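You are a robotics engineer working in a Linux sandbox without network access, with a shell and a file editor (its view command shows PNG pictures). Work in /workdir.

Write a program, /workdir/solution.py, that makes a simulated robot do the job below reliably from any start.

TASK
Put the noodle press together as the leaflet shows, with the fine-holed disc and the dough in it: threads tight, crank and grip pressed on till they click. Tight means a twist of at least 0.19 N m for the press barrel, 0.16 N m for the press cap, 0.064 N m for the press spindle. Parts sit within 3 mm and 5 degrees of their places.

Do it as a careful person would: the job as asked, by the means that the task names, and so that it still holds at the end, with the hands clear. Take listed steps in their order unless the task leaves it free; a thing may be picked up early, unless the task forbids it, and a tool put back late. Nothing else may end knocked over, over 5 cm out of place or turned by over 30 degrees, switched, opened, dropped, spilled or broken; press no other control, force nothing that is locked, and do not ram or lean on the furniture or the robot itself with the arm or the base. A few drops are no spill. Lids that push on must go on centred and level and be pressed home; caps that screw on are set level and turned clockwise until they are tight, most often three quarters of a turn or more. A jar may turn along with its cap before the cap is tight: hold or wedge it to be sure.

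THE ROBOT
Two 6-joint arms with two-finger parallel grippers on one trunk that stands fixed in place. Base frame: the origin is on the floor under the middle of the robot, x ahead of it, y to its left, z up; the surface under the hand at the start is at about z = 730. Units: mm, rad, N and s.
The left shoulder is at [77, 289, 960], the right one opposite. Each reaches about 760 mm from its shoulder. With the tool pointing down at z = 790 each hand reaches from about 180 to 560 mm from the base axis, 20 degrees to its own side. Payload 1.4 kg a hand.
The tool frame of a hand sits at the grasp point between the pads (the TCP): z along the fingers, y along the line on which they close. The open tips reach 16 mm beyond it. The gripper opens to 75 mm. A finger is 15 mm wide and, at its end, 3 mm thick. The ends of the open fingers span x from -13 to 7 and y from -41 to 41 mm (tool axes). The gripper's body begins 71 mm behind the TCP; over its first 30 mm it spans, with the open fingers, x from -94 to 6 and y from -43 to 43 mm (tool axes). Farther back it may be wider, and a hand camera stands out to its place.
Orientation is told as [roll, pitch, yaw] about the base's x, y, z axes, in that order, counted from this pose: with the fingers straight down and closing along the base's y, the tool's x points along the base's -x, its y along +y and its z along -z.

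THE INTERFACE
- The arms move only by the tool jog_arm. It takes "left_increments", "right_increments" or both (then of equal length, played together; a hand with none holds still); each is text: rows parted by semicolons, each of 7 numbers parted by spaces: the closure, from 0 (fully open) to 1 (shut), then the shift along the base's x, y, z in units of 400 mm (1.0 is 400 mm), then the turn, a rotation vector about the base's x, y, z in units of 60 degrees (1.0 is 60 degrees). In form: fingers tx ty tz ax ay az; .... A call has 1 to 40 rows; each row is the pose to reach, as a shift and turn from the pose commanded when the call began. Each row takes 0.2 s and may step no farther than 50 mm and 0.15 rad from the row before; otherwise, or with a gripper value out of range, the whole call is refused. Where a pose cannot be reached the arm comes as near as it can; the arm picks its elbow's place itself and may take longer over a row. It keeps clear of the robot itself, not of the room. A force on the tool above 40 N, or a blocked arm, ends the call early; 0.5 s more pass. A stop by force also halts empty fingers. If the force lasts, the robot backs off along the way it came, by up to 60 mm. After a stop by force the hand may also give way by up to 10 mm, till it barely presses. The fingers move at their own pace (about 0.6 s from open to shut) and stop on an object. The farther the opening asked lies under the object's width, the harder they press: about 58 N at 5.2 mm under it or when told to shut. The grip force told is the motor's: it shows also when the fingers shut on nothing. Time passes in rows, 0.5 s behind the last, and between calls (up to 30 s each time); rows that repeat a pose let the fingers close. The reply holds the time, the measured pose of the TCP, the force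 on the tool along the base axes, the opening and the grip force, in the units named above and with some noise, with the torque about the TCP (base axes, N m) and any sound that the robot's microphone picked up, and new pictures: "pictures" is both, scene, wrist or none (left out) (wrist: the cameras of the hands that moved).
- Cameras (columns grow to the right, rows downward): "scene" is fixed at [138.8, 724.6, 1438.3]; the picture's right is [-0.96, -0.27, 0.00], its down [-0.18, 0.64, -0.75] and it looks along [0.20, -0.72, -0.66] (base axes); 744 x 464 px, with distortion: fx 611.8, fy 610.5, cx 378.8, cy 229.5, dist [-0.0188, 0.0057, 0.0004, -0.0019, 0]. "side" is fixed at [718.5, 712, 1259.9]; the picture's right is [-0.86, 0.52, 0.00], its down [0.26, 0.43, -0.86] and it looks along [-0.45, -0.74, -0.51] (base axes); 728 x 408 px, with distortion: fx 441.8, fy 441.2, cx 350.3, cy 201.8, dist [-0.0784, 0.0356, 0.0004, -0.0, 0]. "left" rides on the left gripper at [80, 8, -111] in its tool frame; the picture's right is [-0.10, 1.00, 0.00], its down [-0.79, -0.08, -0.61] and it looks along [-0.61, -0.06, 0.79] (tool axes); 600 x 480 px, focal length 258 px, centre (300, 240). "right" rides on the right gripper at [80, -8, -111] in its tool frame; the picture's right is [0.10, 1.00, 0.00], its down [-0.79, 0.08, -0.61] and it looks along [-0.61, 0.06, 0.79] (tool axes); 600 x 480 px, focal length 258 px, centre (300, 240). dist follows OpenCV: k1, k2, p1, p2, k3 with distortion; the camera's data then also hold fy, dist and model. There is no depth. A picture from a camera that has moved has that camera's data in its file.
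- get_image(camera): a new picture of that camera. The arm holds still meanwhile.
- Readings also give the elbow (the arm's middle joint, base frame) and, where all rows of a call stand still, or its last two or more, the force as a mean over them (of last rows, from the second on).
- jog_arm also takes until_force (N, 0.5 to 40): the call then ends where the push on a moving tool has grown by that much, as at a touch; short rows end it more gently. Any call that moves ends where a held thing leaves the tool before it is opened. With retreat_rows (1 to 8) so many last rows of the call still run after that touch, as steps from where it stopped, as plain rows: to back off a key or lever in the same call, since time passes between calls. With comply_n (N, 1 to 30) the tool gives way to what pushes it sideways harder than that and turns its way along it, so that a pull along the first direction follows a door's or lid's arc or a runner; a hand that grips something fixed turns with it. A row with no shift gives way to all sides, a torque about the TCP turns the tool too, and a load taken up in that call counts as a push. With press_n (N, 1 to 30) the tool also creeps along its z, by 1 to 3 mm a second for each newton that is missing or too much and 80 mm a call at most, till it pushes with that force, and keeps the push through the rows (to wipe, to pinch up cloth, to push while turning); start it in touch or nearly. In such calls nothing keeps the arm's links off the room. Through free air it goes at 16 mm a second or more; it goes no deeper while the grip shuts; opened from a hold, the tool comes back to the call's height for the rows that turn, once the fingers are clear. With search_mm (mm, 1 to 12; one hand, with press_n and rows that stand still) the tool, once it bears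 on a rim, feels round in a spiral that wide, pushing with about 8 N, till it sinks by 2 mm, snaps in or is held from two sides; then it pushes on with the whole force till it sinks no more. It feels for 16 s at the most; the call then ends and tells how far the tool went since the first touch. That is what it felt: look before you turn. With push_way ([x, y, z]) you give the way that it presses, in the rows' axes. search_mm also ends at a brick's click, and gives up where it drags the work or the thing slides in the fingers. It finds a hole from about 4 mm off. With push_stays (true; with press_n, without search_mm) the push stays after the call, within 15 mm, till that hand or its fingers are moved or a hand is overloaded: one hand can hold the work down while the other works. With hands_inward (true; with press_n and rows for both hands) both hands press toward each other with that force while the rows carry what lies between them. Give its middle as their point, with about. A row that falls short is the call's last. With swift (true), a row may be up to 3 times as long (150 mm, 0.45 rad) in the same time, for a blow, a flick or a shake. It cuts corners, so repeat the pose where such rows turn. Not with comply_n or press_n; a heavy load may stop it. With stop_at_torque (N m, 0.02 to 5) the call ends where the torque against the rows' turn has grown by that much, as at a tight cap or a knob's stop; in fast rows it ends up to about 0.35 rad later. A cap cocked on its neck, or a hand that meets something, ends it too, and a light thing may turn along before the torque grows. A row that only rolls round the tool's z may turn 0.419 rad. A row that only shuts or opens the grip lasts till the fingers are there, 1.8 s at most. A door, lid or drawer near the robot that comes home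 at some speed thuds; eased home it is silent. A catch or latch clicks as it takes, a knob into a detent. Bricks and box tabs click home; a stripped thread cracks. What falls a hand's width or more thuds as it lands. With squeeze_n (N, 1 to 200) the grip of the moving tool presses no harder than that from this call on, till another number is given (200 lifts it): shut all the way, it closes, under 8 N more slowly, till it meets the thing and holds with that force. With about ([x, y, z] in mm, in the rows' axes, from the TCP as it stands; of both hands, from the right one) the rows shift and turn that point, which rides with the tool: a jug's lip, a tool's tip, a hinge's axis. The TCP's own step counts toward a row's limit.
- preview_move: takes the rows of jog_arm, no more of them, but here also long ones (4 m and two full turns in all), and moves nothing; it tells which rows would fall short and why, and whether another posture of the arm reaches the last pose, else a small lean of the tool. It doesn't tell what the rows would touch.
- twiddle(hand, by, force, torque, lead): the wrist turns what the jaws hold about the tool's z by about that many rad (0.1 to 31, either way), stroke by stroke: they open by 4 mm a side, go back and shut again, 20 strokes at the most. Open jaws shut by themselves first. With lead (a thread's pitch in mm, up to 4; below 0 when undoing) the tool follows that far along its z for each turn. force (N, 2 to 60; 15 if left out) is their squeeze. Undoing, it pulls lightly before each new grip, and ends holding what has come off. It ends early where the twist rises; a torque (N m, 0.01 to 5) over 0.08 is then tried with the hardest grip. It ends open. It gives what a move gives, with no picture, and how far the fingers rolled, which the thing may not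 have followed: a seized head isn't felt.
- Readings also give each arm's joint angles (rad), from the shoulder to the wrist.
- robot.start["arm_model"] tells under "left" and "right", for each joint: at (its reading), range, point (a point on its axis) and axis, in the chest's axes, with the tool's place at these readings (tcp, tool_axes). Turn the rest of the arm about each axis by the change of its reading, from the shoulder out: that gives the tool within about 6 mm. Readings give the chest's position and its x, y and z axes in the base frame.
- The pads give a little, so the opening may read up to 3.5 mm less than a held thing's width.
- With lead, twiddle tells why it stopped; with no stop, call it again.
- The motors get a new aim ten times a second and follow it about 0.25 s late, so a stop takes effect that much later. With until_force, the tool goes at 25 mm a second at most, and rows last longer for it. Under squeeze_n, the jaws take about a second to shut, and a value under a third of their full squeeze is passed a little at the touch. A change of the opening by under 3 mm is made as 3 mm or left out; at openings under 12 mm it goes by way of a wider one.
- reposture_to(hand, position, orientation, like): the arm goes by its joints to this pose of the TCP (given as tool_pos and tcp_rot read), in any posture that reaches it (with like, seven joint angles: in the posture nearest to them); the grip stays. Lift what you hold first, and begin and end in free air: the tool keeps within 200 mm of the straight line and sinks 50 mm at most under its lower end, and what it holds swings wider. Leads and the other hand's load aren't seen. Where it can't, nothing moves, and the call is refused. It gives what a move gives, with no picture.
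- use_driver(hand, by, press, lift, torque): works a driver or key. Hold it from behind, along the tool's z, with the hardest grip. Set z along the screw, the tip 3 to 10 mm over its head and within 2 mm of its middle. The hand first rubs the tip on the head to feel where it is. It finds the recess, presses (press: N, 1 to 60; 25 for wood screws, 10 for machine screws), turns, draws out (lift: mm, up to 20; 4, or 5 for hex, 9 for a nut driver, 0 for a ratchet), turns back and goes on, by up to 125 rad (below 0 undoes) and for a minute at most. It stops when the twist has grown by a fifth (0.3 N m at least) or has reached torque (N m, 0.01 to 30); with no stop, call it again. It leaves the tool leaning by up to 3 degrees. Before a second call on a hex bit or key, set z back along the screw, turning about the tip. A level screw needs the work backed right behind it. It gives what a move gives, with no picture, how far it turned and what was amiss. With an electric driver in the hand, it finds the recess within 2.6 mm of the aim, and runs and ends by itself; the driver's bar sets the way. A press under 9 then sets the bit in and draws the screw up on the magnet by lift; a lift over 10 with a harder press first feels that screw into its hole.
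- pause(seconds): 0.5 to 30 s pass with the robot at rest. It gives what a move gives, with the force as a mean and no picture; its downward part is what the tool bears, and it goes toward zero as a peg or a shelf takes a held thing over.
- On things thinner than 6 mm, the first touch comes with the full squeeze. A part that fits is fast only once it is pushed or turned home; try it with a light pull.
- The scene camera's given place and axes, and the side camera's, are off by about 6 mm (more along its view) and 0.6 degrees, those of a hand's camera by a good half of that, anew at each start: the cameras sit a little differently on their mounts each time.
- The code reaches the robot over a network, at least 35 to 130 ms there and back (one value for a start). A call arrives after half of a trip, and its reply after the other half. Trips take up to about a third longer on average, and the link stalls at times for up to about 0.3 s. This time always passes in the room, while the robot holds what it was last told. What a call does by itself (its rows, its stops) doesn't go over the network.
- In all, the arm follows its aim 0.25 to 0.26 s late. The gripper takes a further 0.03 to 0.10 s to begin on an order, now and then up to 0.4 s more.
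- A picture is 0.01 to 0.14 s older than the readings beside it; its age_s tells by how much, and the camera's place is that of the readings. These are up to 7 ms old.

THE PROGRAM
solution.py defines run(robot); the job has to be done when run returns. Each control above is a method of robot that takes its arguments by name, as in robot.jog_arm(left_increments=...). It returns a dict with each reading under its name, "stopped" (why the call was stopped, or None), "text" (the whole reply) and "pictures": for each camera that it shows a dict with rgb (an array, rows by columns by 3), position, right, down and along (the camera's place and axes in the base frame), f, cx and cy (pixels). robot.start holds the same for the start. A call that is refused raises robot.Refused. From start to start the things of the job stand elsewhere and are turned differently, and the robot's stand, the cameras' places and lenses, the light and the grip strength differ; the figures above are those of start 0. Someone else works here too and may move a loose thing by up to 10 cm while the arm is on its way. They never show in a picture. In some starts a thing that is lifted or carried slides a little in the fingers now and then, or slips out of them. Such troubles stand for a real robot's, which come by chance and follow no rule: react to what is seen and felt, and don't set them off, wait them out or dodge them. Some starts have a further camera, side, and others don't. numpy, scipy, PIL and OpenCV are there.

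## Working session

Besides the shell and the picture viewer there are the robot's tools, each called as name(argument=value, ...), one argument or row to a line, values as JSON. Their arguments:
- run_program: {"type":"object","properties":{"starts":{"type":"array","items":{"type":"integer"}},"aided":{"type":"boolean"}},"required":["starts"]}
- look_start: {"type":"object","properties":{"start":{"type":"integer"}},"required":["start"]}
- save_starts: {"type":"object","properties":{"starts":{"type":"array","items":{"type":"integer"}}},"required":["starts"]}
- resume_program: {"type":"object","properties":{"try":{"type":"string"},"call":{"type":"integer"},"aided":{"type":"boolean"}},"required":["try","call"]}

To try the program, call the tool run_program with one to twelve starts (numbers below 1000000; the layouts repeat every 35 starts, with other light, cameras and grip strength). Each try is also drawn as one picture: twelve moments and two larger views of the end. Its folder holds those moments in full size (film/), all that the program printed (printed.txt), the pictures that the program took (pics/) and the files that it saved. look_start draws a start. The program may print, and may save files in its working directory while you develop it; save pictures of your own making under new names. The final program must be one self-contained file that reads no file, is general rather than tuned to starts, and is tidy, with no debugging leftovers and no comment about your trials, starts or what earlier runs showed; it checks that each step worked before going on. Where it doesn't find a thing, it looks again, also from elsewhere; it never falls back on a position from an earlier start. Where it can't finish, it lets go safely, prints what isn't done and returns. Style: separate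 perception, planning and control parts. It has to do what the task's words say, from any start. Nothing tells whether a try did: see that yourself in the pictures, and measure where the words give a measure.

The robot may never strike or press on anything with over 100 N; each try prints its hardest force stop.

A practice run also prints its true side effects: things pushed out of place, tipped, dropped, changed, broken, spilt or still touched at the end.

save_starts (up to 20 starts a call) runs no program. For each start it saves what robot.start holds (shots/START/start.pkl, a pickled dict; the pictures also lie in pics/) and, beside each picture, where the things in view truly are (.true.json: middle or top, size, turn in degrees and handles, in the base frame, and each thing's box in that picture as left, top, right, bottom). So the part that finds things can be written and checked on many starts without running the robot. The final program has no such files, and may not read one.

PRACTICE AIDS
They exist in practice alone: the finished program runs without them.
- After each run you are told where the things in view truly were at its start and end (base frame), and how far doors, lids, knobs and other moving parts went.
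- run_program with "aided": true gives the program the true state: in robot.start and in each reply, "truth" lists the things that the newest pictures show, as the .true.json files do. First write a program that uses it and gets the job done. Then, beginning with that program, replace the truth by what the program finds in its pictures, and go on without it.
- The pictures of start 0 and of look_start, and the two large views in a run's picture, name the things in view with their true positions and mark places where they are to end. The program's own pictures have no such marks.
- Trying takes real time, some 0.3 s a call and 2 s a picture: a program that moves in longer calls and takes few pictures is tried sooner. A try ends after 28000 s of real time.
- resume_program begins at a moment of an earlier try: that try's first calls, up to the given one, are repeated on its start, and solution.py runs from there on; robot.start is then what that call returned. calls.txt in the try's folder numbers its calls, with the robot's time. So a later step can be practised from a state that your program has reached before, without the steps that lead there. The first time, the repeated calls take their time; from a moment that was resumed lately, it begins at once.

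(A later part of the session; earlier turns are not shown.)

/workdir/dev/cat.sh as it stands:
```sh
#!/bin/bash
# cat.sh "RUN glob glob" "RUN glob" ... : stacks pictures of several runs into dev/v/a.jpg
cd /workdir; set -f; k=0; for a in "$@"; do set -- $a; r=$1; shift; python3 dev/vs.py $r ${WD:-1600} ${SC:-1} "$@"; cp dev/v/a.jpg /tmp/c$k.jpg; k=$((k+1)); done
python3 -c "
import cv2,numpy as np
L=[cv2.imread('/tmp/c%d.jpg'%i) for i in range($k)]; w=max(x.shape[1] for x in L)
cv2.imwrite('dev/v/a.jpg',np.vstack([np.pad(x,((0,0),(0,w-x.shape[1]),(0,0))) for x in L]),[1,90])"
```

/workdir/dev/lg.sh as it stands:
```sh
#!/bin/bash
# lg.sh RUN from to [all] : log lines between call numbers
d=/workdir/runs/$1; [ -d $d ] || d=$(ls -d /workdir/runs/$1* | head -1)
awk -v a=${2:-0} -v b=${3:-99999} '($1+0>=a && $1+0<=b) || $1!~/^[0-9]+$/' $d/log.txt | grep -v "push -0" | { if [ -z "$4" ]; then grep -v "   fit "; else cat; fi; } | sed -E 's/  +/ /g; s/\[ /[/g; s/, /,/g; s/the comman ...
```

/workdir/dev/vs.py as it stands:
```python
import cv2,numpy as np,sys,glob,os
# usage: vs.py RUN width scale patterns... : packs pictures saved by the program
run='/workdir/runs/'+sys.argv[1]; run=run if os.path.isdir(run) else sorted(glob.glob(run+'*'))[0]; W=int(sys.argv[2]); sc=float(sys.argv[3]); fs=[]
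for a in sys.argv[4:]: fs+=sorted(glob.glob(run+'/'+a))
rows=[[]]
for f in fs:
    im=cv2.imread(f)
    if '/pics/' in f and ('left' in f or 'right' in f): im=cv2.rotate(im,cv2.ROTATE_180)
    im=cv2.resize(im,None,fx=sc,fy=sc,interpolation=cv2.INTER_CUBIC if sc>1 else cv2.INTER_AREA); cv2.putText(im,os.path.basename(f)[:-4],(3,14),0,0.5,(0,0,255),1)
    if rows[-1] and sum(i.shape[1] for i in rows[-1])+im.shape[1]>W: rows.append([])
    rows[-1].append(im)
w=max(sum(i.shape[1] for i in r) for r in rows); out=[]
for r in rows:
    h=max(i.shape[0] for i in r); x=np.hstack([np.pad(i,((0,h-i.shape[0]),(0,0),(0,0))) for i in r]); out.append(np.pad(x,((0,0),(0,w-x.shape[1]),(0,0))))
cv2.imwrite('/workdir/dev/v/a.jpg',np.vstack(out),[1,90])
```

View /workdir/dev/v/a.jpg

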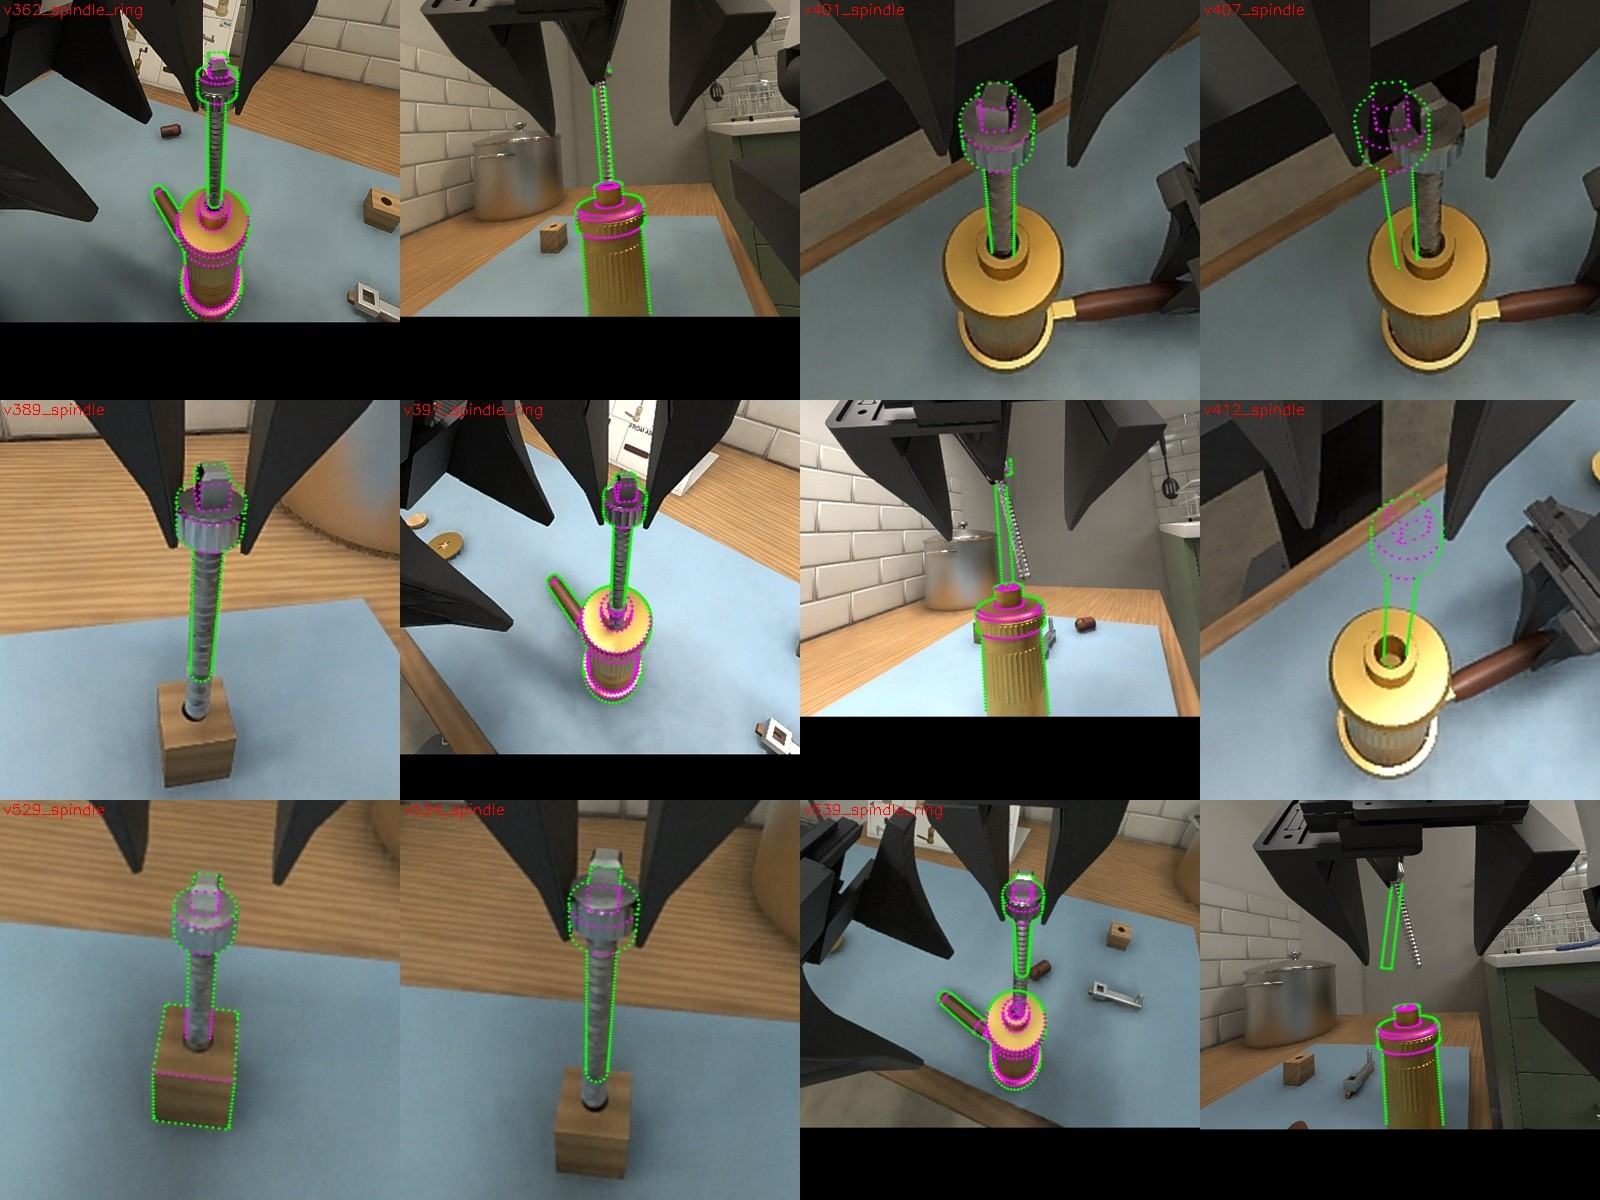

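```bash
cd /workdir; grep -n "PRINT" runs/027_start{1,19,22}/log.txt | cut -d: -f1,3 | sed 's/runs.027_//; s/.log.txt//' | cut -c1-60 | tr '\n' ';'; echo; n=$(grep -m1 "jaws closed" runs/027_start1/log.txt | cut -d' ' -f1); W=180 dev/lg.sh 027_start1 $((n-22)) $n all | tail -12; n=$(grep -m1 "passed its" runs/027_start19/log.txt | cut -d' ' -f1); W=180 dev/lg.sh 027_start19 $((n-22)) $n all | tail -9; ls runs/027_start1/v1[0-9]* | tail -8 | tr '\n' ' '
```

```text
start1:126 PRINT Trouble with the barrel;start1:186 PRINT Trouble with the barrel;start1:246 PRINT Trouble with the barrel;start1:306 PRINT Trouble with the barrel;start19:153 PRINT Trouble with the barrel;start19:213 PRINT Trouble with the barrel;start19:312 PRINT Trouble with the barrel;start19:541 PRINT Trouble with the cap;start22:53 PRINT Trouble with the disc;start22:172 PRINT Trouble with the barrel;start22:271 PRINT Trouble with the barrel;start22:539 PRINT Trouble with the spindle;
109 MARK barrel_over t 203 wall 296
112 fit barrel [-0.3 0.1 0. ] [-0.2 -0. -0.2] m 0.82 s 1.00
112 fit ring [1.5 -0.2 -0.4] [-0. -0. -0.4] m 0.85 s 0.76
112 off [-1.7 0.4 -3.7] [0.2 0. 63. ] F [0.4 -0.9 1.5] barrel [245,-122,811] y9 t0 [756,867]; ring [259,-74,752] y-106 t0 [742,761]
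112 enter True right pos [253.7 -117.6 832.3] F [0.4 -0.9 1.5] T [-0.12 -0.02 0.03] w 49.3 gf 51.5
113 MARK barrel_in t 211 wall 309
116 MARK barrel_on t 217 wall 312
118 fit ring [1.3 -13.3 0.9] [-0.4 0.1 -0.1] m 0.86 s 0.60
123 fit ring [15.8 7. 3.2] [0.2 -0.4 0.1] m 0.73 s 0.94
124 fit barrel [2. -1.6 -1. ] [-0.2 0.3 0. ] m 0.71 s 0.81
124 part [256.8 -115.3 760.4] barrel [245,-122,811] y8 t0 [756,866]; ring [259,-74,751] y-106 t0 [742,761]
126 PRINT Trouble with the barrel: the jaws closed to 10 mm on the barrel.
140 off [-1. 0.4 -3.1] [0.9 0.4 -147.2] F [1.6 -2.5 1.7] barrel [276,-103,812] y-120 t1 [756,867]; ring [278,-53,752] y-92 t1 [742,762]
140 enter True right pos [275.4 -105.3 857.2] F [1.6 -2.5 1.7] T [-0.1 -0.23 -0.03] w 49.3 gf 58.1
141 MARK barrel_in t 290 wall 371
144 MARK barrel_on t 296 wall 374
146 fit ring [-3.7 -13.3 1.4] [-0.1 0. 0.1] m 0.86 s 0.77
151 fit ring [17.9 0.5 4.8] [0.3 -0.8 0.2] m 0.73 s 0.93
152 fit barrel [0.5 -0.9 0.8] [0.4 0.3 -0. ] m 0.78 s 0.83
152 part [271.1 -98.1 764.1] barrel [276,-103,811] y-121 t0 [756,866]; ring [278,-53,751] y-93 t0 [742,761]
153 PRINT Trouble with the barrel: the right hand was stopped (stopped in row 4 (right hand): the force on the tool passed its limit at 40 N (the readings are from after the stop);
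runs/027_start1/v109_barrel_ring.jpg runs/027_start1/v112_barrel_ring.jpg runs/027_start1/v118_ring.jpg runs/027_start1/v123_ring.jpg runs/027_start1/v124_barrel.jpg runs/027_start1/v178_ring.jpg runs/027_start1/v183_ring.jpg runs/027_start1/v184_barrel.jpg 
```

```bash
cd /workdir; ls runs/027_start1/pics | grep png | tail -50 | head -3;  WD=1400 dev/cat.sh "027_start1 v123* v124* pics/125_right.png" "027_start19 v151* v152*" ; sed -n '/^--- 12[0-6] /,/^wall/p' runs/027_start1/texts.txt | grep "^---\|right_tool\|right_ft\|right_joint\|right_grip_w" | cut -c1-150
```

```text
204_right.png
208_left.png
213_right.png
--- 120 jog_arm {'left_increments': '4 rows, last 0.533333 -0.013218 -0.035034 -0.042683 -0.000726 0.000710 0.002086', 'pictures': 'none'}
right_tool_pos: [232.6, -397.5, 981.3]
right_ft_force: [1.2, 0.7, 0.3]
right_grip_width: 67.3
right_joint angles: [-0.499, -0.204, 0.0, 1.991, 1.257, 1.593, 0.024]
--- 121 jog_arm {'left_increments': '6 rows, last 1.000000 0.000000 0.000000 0.000000 0.000000 -0.000000 -0.000000', 'pictures': 'none', 'squeeze_n': 
right_tool_pos: [232.6, -397.5, 981.3]
right_ft_force: [0.7, 0.1, 0.3]
right_grip_width: 67.3
right_joint angles: [-0.499, -0.206, 0.0, 1.991, 1.257, 1.595, 0.024]
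--- 122 jog_arm {'right_increments': '31 rows, last 0.120000 0.037054 0.649651 -0.262266 0.104796 -0.160728 -2.912704', 'pictures': 'none'}
right_tool_pos: [245.8, -139.6, 883.1]
right_ft_force: [-1.7, 0.1, 8.5]
right_grip_width: 67.0
right_joint angles: [0.902, -0.049, 0.0, 2.271, 0.948, 1.59, -1.792]
--- 123 get_image {'camera': 'right'}
--- 124 get_image {'camera': 'right'}
--- 125 jog_arm {'right_increments': '4 rows, last 0.120000 0.007387 0.029967 -0.068313 0.006218 -0.002984 -0.022784', 'pictures': 'none'}
right_tool_pos: [256.9, -140.3, 880.7]
right_ft_force: [-5.8, -6.4, 24.1]
right_grip_width: 66.6
right_joint angles: [0.923, -0.016, 0.0, 2.271, 0.906, 1.677, -1.733]
--- 126 jog_arm {'right_increments': '1 rows, last 1.000000 0.000000 0.000000 0.000000 0.000000 0.000000 0.000000', 'pictures': 'none', 'squeeze_n': 1
right_tool_pos: [247.0, -144.2, 859.5]
right_ft_force: [-0.9, -3.6, 9.6]
right_grip_width: 10.4
right_joint angles: [0.922, 0.04, 0.0, 2.302, 0.874, 1.641, -1.731]
```

View /workdir/dev/v/a.jpg

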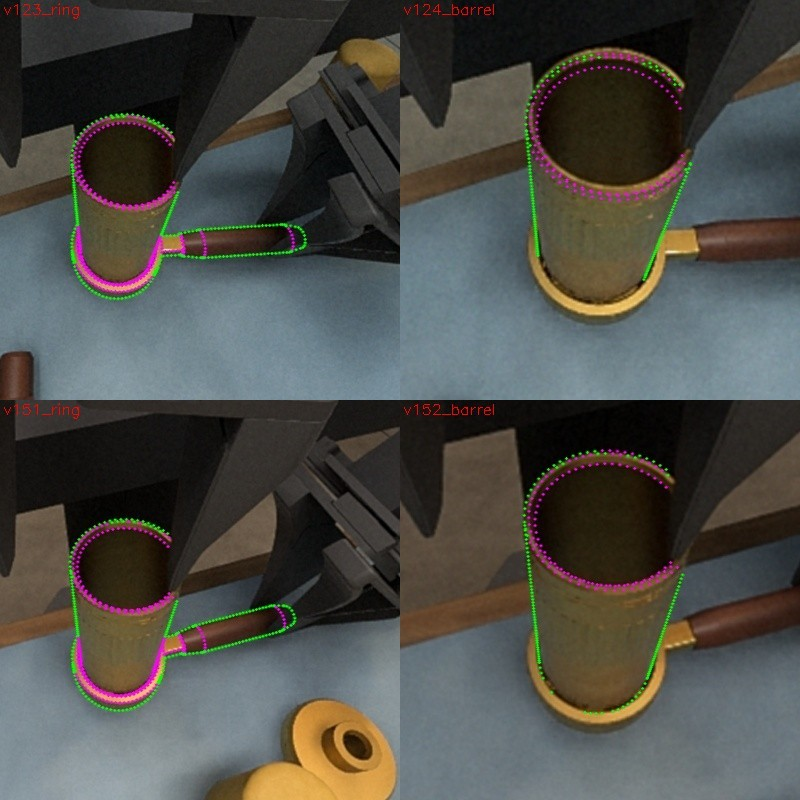

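```bash
cd /workdir; wc -l src/*; cat src/64_fitter*
```

```text
    15 src/00_head.py
   201 src/10_geometry.py
   201 src/15_shapes.py
   338 src/20_sight.py
   151 src/25_fit.py
   198 src/30_find.py
    26 src/32_tell.py
    97 src/34_follow.py
   183 src/40_room.py
   241 src/42_grasps.py
    54 src/44_views.py
   190 src/46_steps.py
   150 src/50_hand.py
   185 src/60_mover.py
    83 src/62_scout.py
   247 src/64_fitter.py
   107 src/70_job.py
  2667 total
# =============================================================================
# Control: fitting parts to the press
# =============================================================================

class Fitter:
    """Sets parts on the press, screws or presses them home, and checks them."""

    HOVER, HIGH = 3.0, 24.0

    def __init__(self, mover, scout, sites):
        self.mover, self.scout, self.sites = mover, scout, sites
        self.room, self.hands = mover.room, mover.hands
        self.places = {}

    @property
    def ring(self):
        return self.room.things["ring"]

    def note(self, name, where):
        """Records where a part is on the press (in the ring's frame), or with None that it is not on it."""
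        self.places = {other: at for other, at in {**self.places, name: where}.items() if at is not None}
        self.ring.shape = press_shape(self.places)

    def below(self, step):
        """The press without the step's part."""
        return Thing(press_shape({name: where for name, where in self.places.items() if name != step.name}), self.ring.pose)

    # ---- setting on

    def set_on(self, step):
        """Brings the step's part into the press's mouth, as the other hand's camera looks on from the side."""
        self.ring.pose = at_height(self.ring.pose, BOARD_TOP)
        ends = self.sites.end_stands(step, self.ring.pose, self.places)
        hand, transfer = self.mover.fetch(step.name, ends)
        goal, release = self.sites.watched_release(step, transfer, ends, hand.opening, hand.cargo)
        home, tool = inverse(self.ring.pose) @ goal, release @ inverse(hand.cargo.pose @ hand.cargo.grasp)
        self.mover.travel(hand, shifted(tool, (step.mouth + self.HIGH - home[2, 3]) * Z))
        mouth, side = (self.ring.pose @ at_height(home, step.mouth))[:3, 3], other_side(hand.side)
        self.scout.look_at(mouth, 60, [side], WATCH_DIP, swing_way(hand.pose))
        watch = Watch(hand.cargo, self.ring, step.mouth)
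        for _ in range(4):
            self._align(step, hand, watch, home)
            if self._enter(step, hand, watch, home):
                break
            self.mover.move(hand, self._tool_for(hand, home, step.mouth + self.HIGH), 5)
        else:
            raise Trouble("the %s does not go in" % step.name)
        self.note(step.name, at_height(home, step.entry if step.thread else step.seat))
        try:
            self.mover.park(side)
            self._send_home(step, hand, home)
        finally:
            self.mover.let_go(hand, hand.hold.width + PARTS[step.name].leeway)
        self.mover.park(hand.side)

    def _tool_for(self, hand, home, height):
        """The tool's pose that has the cargo at a height over its home."""
        where = self.ring.pose @ at_height(home, height)
        if PARTS[hand.cargo.name].round:
            where = unspun(where, hand.pose @ hand.cargo.pose)
        return where @ inverse(hand.cargo.pose)

    def _offset(self, step, hand, watch, home, anew=False):
        """The cargo's pose from the press's mouth, as both hands' cameras show it."""
        for wide in (True,) if anew else (False, True):
            if watch.update(hand.shot(), self.hands[other_side(hand.side)].shot(), wide):
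                return inverse(self.ring.pose @ at_height(home, step.mouth)) @ hand.pose @ hand.cargo.pose
        raise Trouble("the %s or the press is not to be seen" % step.name)

    def _align(self, step, hand, watch, home):
        """Brings the cargo, and the fingertips if they are lower, to hover just over the mouth."""
        for attempt in range(8):
            off = self._offset(step, hand, watch, home, attempt == 0)
            tips = place(inverse(hand.cargo.pose), np.vstack(finger_pieces(hand.opening)[:2]))
            hover, aside = self.HOVER - min(tips[:, 2].min(), 0), np.hypot(*off[:2, 3])
            if aside < 0.7 + 0.12 * attempt and abs(off[2, 3] - hover - 0.5) < 2.5:
                return
            hand.settle(self._tool_for(hand, home, step.mouth + hover + 2.5 * (attempt == 0)), hand.cargo.pose[:3, 3])
            self.mover.check(hand)
        if aside > 2.5:
            raise Trouble("the %s cannot be brought over its place" % step.name)

    def _enter(self, step, hand, watch, home):
        """Lets the cargo down a little way, and tells whether it is in the mouth."""
        depth = min(step.mouth - step.entry, 6)
        if depth <= 0:
            return True
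        above = (inverse(self.ring.pose) @ hand.pose @ hand.cargo.pose)[2, 3] - step.mouth
        self.mover.move(hand, shifted(hand.pose, -(above + depth + 4) * Z), 3.5, touch=True, rest=2)
        off = self._offset(step, hand, watch, home)
        return off[2, 3] < -0.45 * depth and np.hypot(*off[:2, 3]) < 3

    def _send_home(self, step, hand, home):
        """Does what the hand can do for a part in the mouth before it lets go."""
        if step.clicks:
            self._press_home(step, hand, self.hands[HOLDER])
        elif step.entry < step.mouth - 8:
            self.mover.move(hand, self._tool_for(hand, home, step.entry), 5, touch=True)

    # ---- making fast

    def secure(self, step):
        """Makes the step's part fast, and checks that it sits in its place."""
        if step.thread:
            self.screw(step)
        if self.seated(step):
            return
        if step.name == "disc":
            self.sweep_in()
        if not self.seated(step):
            raise Trouble("the %s does not sit in its place" % step.name)

    def sweep_in(self):
        """Closes the fingertips just over the ring's rim, from several sides, to sweep in a disc that lies on it."""
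        self.ring.pose = at_height(self.ring.pose, BOARD_TOP)
        for side, hold, grasp in self.sites.rim_holds():
            hand = self.hands[side]
            self.mover.park(other_side(side))
            self.mover.approach(hand, "ring", RIM, hold, grasp)
            start = hand.pose
            for rise in np.arange(1.5, 12, 1.5):
                hand.set_jaws(50.5, RIM.squeeze)
                if hand.opening < 57:
                    break
                hand.set_jaws(70)
                self.mover.move(hand, shifted(start, rise * Z), 1.0)
            self.mover.let_go(hand)

    def _hold_handle(self):
        for _ in range(3):
            self.ring.pose = at_height(self.ring.pose, BOARD_TOP)
            hold, score = self.sites.handle_hold(self.hands[TURNER].posture)
            if np.isfinite(score):
                with suppress(Moved):
                    self.mover.grip(self.hands[HOLDER], "ring", HANDLE, hold, hold.grasps(HANDLE.spins)[0])
                    return self.hands[HOLDER]
        raise Trouble("no hand can hold the handle")

    def _press_home(self, step, hand, holder):
        """Pushes the held part down, harder and harder, till it clicks."""
        if step.name == "grip":
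            self._hold_handle()
        anchor, start = hand.q, hand.pose @ hand.cargo.pose
        for force in np.arange(6, 37, 3):
            now = hand.pose @ hand.cargo.pose
            drift = (now - start)[:3, 3] * [1, 1, 0]
            anchor = anchor + 0.6 * (hand.chain.ik(shifted(hand.pose, -drift)) - hand.joints)
            sunk = hand.chain.ik(shifted(hand.pose, (start - now)[2, 3] * Z)) - hand.joints
            reply = hand.push(anchor - sunk, -force * Z, now[:3, 3])
            if "click" in reply["text"] or reply["stopped"]:
                break
        hand.relax()
        if holder.hold:
            self.mover.let_go(holder)

    def screw(self, step):
        """Turns the step's part, stroke by stroke, till the fingers slip on it; the other hand holds the handle."""
        thread, hand = step.thread, self.hands[TURNER]
        self.mover.park(TURNER)
        holder = self._hold_handle()
        part = Thing(SHAPES[step.name], self.ring.pose @ self.places[step.name])
        first, last = self.sites.stroke(thread.hold, part.pose[:3, 3], holder.posture)

        def tool(yaw):
            return pose(part.pose[:3, 3]) @ thread.hold.grasps(np.array([yaw]))[0]

        def yaw_now():
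            return (first + last) / 2 + wrap(heading(-hand.pose[:3, 0]) - (first + last) / 2)

        self.mover.travel(hand, withdrawn(tool(first), 30), thread.hold.jaws)
        self.ring.pose = levelled(find_press(self.ring, hand.shot(), step.mouth).pose, step.mouth)
        part.pose = self.ring.pose @ self.places[step.name]
        hand.hold, left = thread.hold, 2 * np.pi * (2 + 1.5 * (step.entry - step.seat) / thread.pitch)
        while left > 0:
            self._follow_part(step, part, hand)
            self.mover.move(hand, tool(first), 10)
            hand.set_jaws(0, thread.squeeze, 1)
            if abs(hand.opening + 1 - thread.hold.width) > 3:
                raise Trouble("the jaws closed to %.0f mm on the %s" % (hand.opening, step.name))
            sink = thread.pitch * (first - last) / (2 * np.pi)
            reply = hand.swing(part.pose[:3, 3], last - yaw_now(), sink, touch=True, rest=1, stop_at_torque=1.15 * thread.twist)
            left -= first - yaw_now()
            if reply["stopped"] and "torque" not in reply["stopped"]:
                self.mover.check(hand)
            if reply["stopped"] and yaw_now() - last > 0.45 and self._wring(hand, part, thread):
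                break
            hand.set_jaws(thread.hold.jaws)
            part.pose = shifted(part.pose, -sink * Z)
            hand.follow(hand.chain.ik(np.array([tool(yaw) for yaw in np.linspace(yaw_now(), first, 16)])), swift=True)
            self.mover.check(hand)
        else:
            raise Trouble("the %s does not become tight" % step.name)
        self.note(step.name, at_height(self.places[step.name], step.seat))
        self.mover.let_go(hand)
        self.mover.let_go(holder)

    def _follow_part(self, step, part, hand):
        """Refits the part that is being screwed on, from between the open jaws."""
        belief, below = resting_belief(part, 3, spin=1e-4), self.below(step)
        shots, screens = [hand.shot()], [(below.shape, below.pose)]
        scan_shape(belief, shots, level_steps(8, 1.0), screens)
        fit_shapes([belief], shots, (5, 3, 2), screens)
        if belief.match < 0.4:
            raise Trouble("the %s is not to be seen on the press" % step.name)
        part.pose = levelled(belief.pose, step.thread.hold.height)
        self.ring.pose[:2, 3] = part.pose[:2, 3]

    def _wring(self, hand, part, thread):
        """A short, slow turn; tells whether the twist at its end is well over what is asked."""
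        hand.swing(part.pose[:3, 3], -0.45, stride=0.07, touch=True, rest=2)
        self.mover.check(hand)
        return hand.torque[2] > 0.08 + 1.25 * thread.twist

    # ---- checking

    def seated(self, step):
        """Whether the step's part is seen in its place; for the dough, which is lost in the dark barrel, whether it is gone in."""
        if step.name == "dough":
            return self.inspect(step, step.entry, 15) is None
        off = self.inspect(step, self.places[step.name][2, 3], 10)
        return off is not None and np.abs(off[:3, 3]).max() < 3.5 and angle_between(off[:3, 2], Z) < np.radians(5)

    def inspect(self, step, height, reach):
        """Looks from two sides for the step's part within reach of a height. Returns its pose from its home, or None."""
        home, below = at_height(self.places[step.name], step.seat), self.below(step)
        top = step.seat + SHAPES[step.name].corners[:, 2].max()
        inside = step.name in ("disc", "dough", "piston")
        size = 0 if inside else min(top / 2, 60)
        point = (self.ring.pose @ at_height(home, top - size))[:3, 3]
        self.mover.park(HOLDER)
        shots = [self.scout.look_at(point, size + 25, [TURNER], 1.25 if inside else 0.8)]
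        self.mover.park(TURNER)
        shots.append(self.scout.look_at(point, size + 25, SIDES, 1.0 if inside else 0.45, point - shots[0].camera[:3, 3]))
        whole = find_press(self.ring, shots[0], top)
        register(shots[1], Thing(whole.shape, whole.pose), 24)
        press = press_belief(Thing(below.shape, whole.pose), top, 2)
        part = Belief(SHAPES[step.name], whole.pose @ at_height(home, height), [1.2, 1.2, 4, 0.04, 0.04, 0.3])
        scan_shape(part, shots, np.outer(np.arange(-reach, reach + 0.1), [0, 0, 1, 0, 0, 0]), [(press.shape, press.pose)])
        fit_shapes([part, press], shots, (5, 3, 2), shakes=[0, 1.5])
        if press.match < 0.5:
            raise Trouble("the press is not where it was")
        self.ring.pose = levelled(press.pose, top)
        if part.match < step.likeness:
            return None
        found = inverse(press.pose) @ part.pose
        self.note(step.name, upright(at_height(home, found[2, 3])[:3, 3], heading(found[:3, 0])))
        return inverse(home) @ found
```

```bash
cd /workdir; cat src/70_job* src/46_steps*
```

```text
# =============================================================================
# The job
# =============================================================================

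class Job:
    """Goes through the leaflet's steps, and looks round anew whenever one of them goes wrong."""

    ATTEMPTS = 6

    def __init__(self, robot):
        self.refusal = robot.Refused
        calibration = Calibration(robot.start)
        self.room = Room(calibration)
        self.grasps = GraspPlanner(self.room)
        self.sites = SitePlanner(self.room, self.grasps)
        self.mover = Mover(robot, calibration, self.room, self.grasps)
        self.scout = Scout(self.mover, calibration)
        self.fitter = Fitter(self.mover, self.scout, self.sites)
        self.steps, self.site = list(STEPS), None

    def run(self):
        try:
            self.find_things(shots=self.scout.first_survey())
            self.carry_on()
            print("The noodle press is put together.")
        except (Trouble, self.refusal) as trouble:
            print("Giving up: %s. Not done: %s." % (trouble, ", ".join(step.name for step in self.steps) or "nothing"))
            self.tidy_up()

    def carry_on(self):
        while self.steps:
            self.insist(self.steps[0])
            self.steps.pop(0)
        self.mover.park(*SIDES)

    def tidy_up(self):
        try:
            self.mover.free_hands()
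        except (Trouble, self.refusal) as trouble:
            print("While letting go:", trouble)

    def find_things(self, maybe=None, shots=None):
        """Finds the press and the parts that are still to be put on; the one named maybe need not be found."""
        names = ["ring"] + [step.name for step in self.steps]
        for _ in range(3):
            missing = [name for name in self.scout.take_stock(shots or self.scout.survey(), names) if name != maybe]
            if not missing:
                return
            shots = None
        raise Trouble("the %s is nowhere to be seen" % " and the ".join(missing))

    def insist(self, step):
        for attempt in range(self.ATTEMPTS):
            try:
                if attempt:
                    self.recover(step)
                return self.do(step)
            except (Trouble, self.refusal) as trouble:
                print("Trouble with the %s: %s." % (step.name, trouble))
        raise Trouble("the %s could not be put on" % step.name)

    def recover(self, step):
        """Frees the hands and looks round. If the step's part lies nowhere else, it is taken to be on the press."""
        fitter, things, name = self.fitter, self.room.things, step.name
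        self.mover.free_hands()
        self.site = None
        self.find_things(name)
        if name in things and np.linalg.norm((things[name].middle - fitter.ring.pose[:3, 3])[:2]) > 20:
            fitter.note(name, None)
        else:
            things.pop(name, None)
            guess = at_height(places_for(step, fitter.places)[0], step.entry if step.thread else step.seat)
            fitter.note(name, fitter.places.get(name, guess))

    def do(self, step):
        if step.name not in self.fitter.places:
            self.prepare(step)
            self.fitter.set_on(step)
        elif step.thread or step.clicks:
            self.clear(self.fitter.ring.pose)
        self.fitter.secure(step)

    def prepare(self, step):
        """Makes room for the work and, as long as it is bare, brings the ring to where the step can be done."""
        ring = self.fitter.ring
        if "barrel" in self.fitter.places:
            return self.clear(ring.pose)
        if self.site is None:
            self.site, in_the_way = self.sites.site(STEPS[1:])
            self.clear(self.site, in_the_way)
        where = self.sites.spot_for_disc(self.site) if step.name == "disc" else self.site
        distance, angle = gap(where, ring.pose)
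        if distance > 14 or angle > 0.14:
            self.mover.shift("ring", [self.grasps.stand("ring", where)])

    def clear(self, site, names=None):
        """Moves the named parts, or else the loose ones in its work space, away from a site."""
        things = self.room.things
        for name in [name for name in self.sites.intruders(site) if name in LOOSE] if names is None else names:
            things["work space"] = Thing(ROOMY_WORK_SPACE, site)
            ends = [stand for flat in PARTS[name].lies for stand in self.grasps.relays(name, flat)]
            del things["work space"]
            self.mover.shift(name, ends)


def run(robot):
    Job(robot).run()
# =============================================================================
# Planning: the steps of the work, and the place for it
# =============================================================================

TURNER, HOLDER = "right", "left"
PIN = np.array([53.0, 0.0, 0.0])


@dataclass
class Thread:
    """How a part is screwed on: the hold for it, the twist asked (N m), and a squeeze that slips at about twice that."""

    hold: Hold
    twist: float
    squeeze: float
    pitch: float = 3.0


@dataclass
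class Step:
    """How a part joins the press. The heights are those of its underside over the ring's.

    It first meets the press at mouth, the hand brings it down to entry, and it is home at seat.
    There at least the share likeness of its edges shows.
    """

    name: str
    mouth: float
    entry: float
    seat: float
    thread: Thread = None
    clicks: bool = False
    likeness: float = 0.45
    usable: object = None


STEPS = (
    Step("disc", 19.0, 27.0, 4.8, likeness=0.65),
    Step("barrel", 19.0, 15.0, 7.3, Thread(Hold(50, 95, 3, 0), 0.19, 18), usable=lambda hold: abs(hold.tilt) < 0.7),
    Step("dough", 117.3, 62.0, 6.5, likeness=0.6, usable=lambda hold: hold.height > 60),
    Step("piston", 117.3, 104.0, 88.3, usable=lambda hold: hold.width < 20),
    Step("cap", 117.3, 114.0, 107.0, Thread(Hold(57.5, 8.5, 10, 0), 0.16, 14), usable=lambda hold: hold.width > 50),
    Step("spindle", 137.0, 131.0, 112.3, Thread(Hold(21.2, 103, 3, 0), 0.064, 16)),
    Step("crank", 231.3, 226.0, 221.3, clicks=True),
    Step("grip", 249.3, 238.0, 227.3, clicks=True, usable=lambda hold: abs(hold.tilt) < 1.0),
)
LOOSE = ("barrel", "dough", "piston", "cap", "grip")
# The space that the press and the hand on its handle take up, in the ring's frame.
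WORK_SPACE = Shape(Lathe([(0, -15), (62, -15), (62, 260), (0, 260)]), Block([0, -36, -15], [185, 36, 45]),
                   Block([60, -42, 22], [300, 42, 45]), Block([40, -75, 45], [300, 75, 200]))
ROOMY_WORK_SPACE = Shape(Lathe([(0, -15), (85, -15), (85, 100), (0, 100)]), Block([0, -55, -15], [290, 55, 100]))


def press_shape(places):
    """The ring with the parts that are on it, whose poses are given in its frame."""
    shape = SHAPES["ring"]
    for name, where in places.items():
        if name != "dough":
            shape = shape.joined(SHAPES[name], where)
    return shape


def places_for(step, places):
    """Where the step's part may be home, in the ring's frame; the leaflet's way first."""
    if step.name == "crank":
        yaws = heading(places["spindle"][:3, 0]) + np.pi / 2 * np.arange(4)
        return [upright(step.seat * Z, yaw) for yaw in yaws[np.argsort(np.cos(yaws))]]
    return [upright(step.seat * Z + (places["crank"][:3, :3] @ PIN if step.name == "grip" else 0))]


class SitePlanner:
    """Finds where the press is best put together, and how the hands can work on it there."""

    CLEARING = 25.0

    def __init__(self, room, grasps):
        self.room, self.grasps = room, grasps

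    def end_stands(self, step, ring, places):
        """Stands from which the step's part can be let down into the press."""
        lowest = max(step.entry, step.mouth - 8)
        return [self.grasps.stand(step.name, ring @ at_height(where, lowest), -60.0 * rank,
                                  (TURNER,) if step.clicks else SIDES, rise=step.mouth + 14 - lowest, close=("ring",), usable=step.usable)
                for rank, where in enumerate(places_for(step, places))]

    def watched_release(self, step, transfer, ends, opening, cargo):
        """The goal and the tool's pose there that suit both the carrying hand and the one that looks on."""
        best, most = (transfer.goal, transfer.release), -np.inf
        for score, goal, tool in self.grasps.releases(PARTS[step.name], transfer, ends)[:12]:
            mouth = at_height(goal, BOARD_TOP + step.mouth)[:3, 3]
            carrier = Posture(self.room.chains[transfer.side].ik(shifted(tool, 20 * Z)), opening, cargo)
            views = viewpoints(self.room, mouth, 60, {other_side(transfer.side): carrier}, WATCH_DIP, swing_way(tool))
            worth = score + (views[0][0] + min(len(views), 4) if views else -100)
            if worth > most:
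                best, most = (goal, tool), worth
        return best

    def spot_for_disc(self, site):
        """The pose of the ring at which a hand best brings the disc to it: where it is, the site, or elsewhere."""
        things, ring = self.room.things, self.room.things["ring"]
        options = [(0, ring.pose), (0, site)]
        options += [(stand.merit - 30, stand.pose) for stand in self.grasps.relays("ring", False)[:30] if stand.best > -20]
        start, worths = self.grasps.present_stand("disc"), []
        for merit, where in options:
            things["ring"] = Thing(ring.shape, where)
            worths.append(merit + self.grasps.links(PARTS["disc"], [start] + self.end_stands(STEPS[0], where, {}))[0, 1])
        things["ring"] = ring
        return options[np.argmax(worths)][1]

    def handle_hold(self, others=None):
        """The best hold on the ring's handle, and its score."""
        scores = self.grasps.rate(HOLDER, "ring", HANDLE, self.room.things["ring"], 5, others=others)[:, 0]
        return HANDLE.holds[scores.argmax()], scores.max()

    def rim_holds(self):
        """The best side, hold and grasp for the top of the ring's wall, in each of three directions."""
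        scores = np.array([self.grasps.rate(side, "ring", RIM, self.room.things["ring"], 10) for side in SIDES])
        out = []
        for sector in range(3):
            these = np.where((RIM.spins + 0.01) % np.pi // (np.pi / 3) == sector, scores, -np.inf)
            side, hold, spin = np.unravel_index(these.argmax(), these.shape)
            if np.isfinite(these.max()):
                out.append((SIDES[side], RIM.holds[hold], RIM.grasps[hold, spin]))
        return out

    def stroke(self, hold, centre, others):
        """The first and last yaw of the widest clockwise turn that the turning hand can make round a part."""
        chain = self.room.chains[TURNER]
        yaws = heading(centre - chain.base) + np.arange(2.0, -2.0, -0.1)
        q = chain.ik(pose(centre) @ hold.grasps(yaws))
        free = self.room.clearance(TURNER, Posture(q, hold.jaws), skip=("ring",), others=others) >= 2 * self.room.TIGHT
        runs, count = ndimage.label(free & (chain.room(q) > 0.13))
        widest = yaws[runs == 1 + np.bincount(runs, minlength=2)[1:].argmax()] if count else yaws[:1]
        return widest[0], widest[-1]

    def intruders(self, site):
        """The things that lie in the work space of a site."""
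        return [name for name, thing in self.room.things.items()
                if name != "ring" and WORK_SPACE.distance(place(inverse(site) @ thing.pose, thing.shape.corners)).min() < 0]

    def site(self, steps):
        """The best pose of the ring for these steps, and the loose parts that have to make room for it."""
        room, things = self.room, self.room.things
        bases = {side: room.chains[side].base for side in SIDES}
        options, present = [], things["ring"].pose
        for site in [present] + [upright(spot, yaw) for spot in self.grasps.spots(15) for yaw in np.radians(np.arange(50, 126, 12))]:
            reach, span = (np.linalg.norm(site[:2, 3] - bases[side][:2]) for side in (TURNER, HOLDER))
            if 215 < reach < 365 and span < 690:
                inside = self.intruders(site)
                merit = (20 * (site is present) - max(reach - 290, 250 - reach, 0) / 4 - max(span - 560, 0) / 8
                         - 8 * abs(heading(site[:3, 0]) - 1.3))
                options.append((merit - self.CLEARING * len(inside), site, [name for name in inside if name in LOOSE]))
        chosen = []
        for option in sorted(options, key=lambda option: -option[0]):
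            if len(chosen) < 16 and all(np.hypot(*np.multiply(gap(option[1], other[1]), (1, 70))) > 35 for other in chosen):
                chosen.append(option)
        try:
            worths = []
            for merit, site, in_the_way in chosen:
                room.things = {name: thing for name, thing in things.items() if name not in in_the_way}
                worths.append(merit + self._worth(site, steps, in_the_way))
        finally:
            room.things = things
        return chosen[np.argmax(worths)][1:]

    def _worth(self, site, steps, in_the_way):
        """How well, with the ring at a site, the hands can hold it, turn the threads and take up the parts.

        Loose parts that the press would hem in are added to in_the_way.
        """
        room, places = self.room, {}
        worth = -200.0 * (room.footing(Thing(SHAPES["ring"], site), ("ring",)) < 14)
        for step in STEPS:
            if step in steps and step.name in room.things:
                room.things.pop("ring", None)
                freely = self.grasps.present_stand(step.name).best
                room.things["ring"] = Thing(press_shape(places), site)
                loss = max(freely, -60) - max(self.grasps.present_stand(step.name).best, -60)
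                if loss > self.CLEARING and step.name in LOOSE:
                    in_the_way.append(step.name)
                worth -= min(loss, self.CLEARING) if step.name in LOOSE else 2 * loss
                del room.things[step.name]
            if step in steps and step.thread:
                room.things["ring"] = Thing(press_shape(places), site)
                hold, score = self.handle_hold()
                others = Posture(room.chains[HOLDER].ik(site @ hold.grasps(HANDLE.spins)[0]), hold.jaws)
                first, last = self.stroke(step.thread.hold, site[:3, 3] + step.mouth * Z, others)
                worth += max(score, -100) / 2 + 4 * (first - last) - 60 * (first - last < 1.0)
            places[step.name] = places_for(step, places)[0]
        return worth
```

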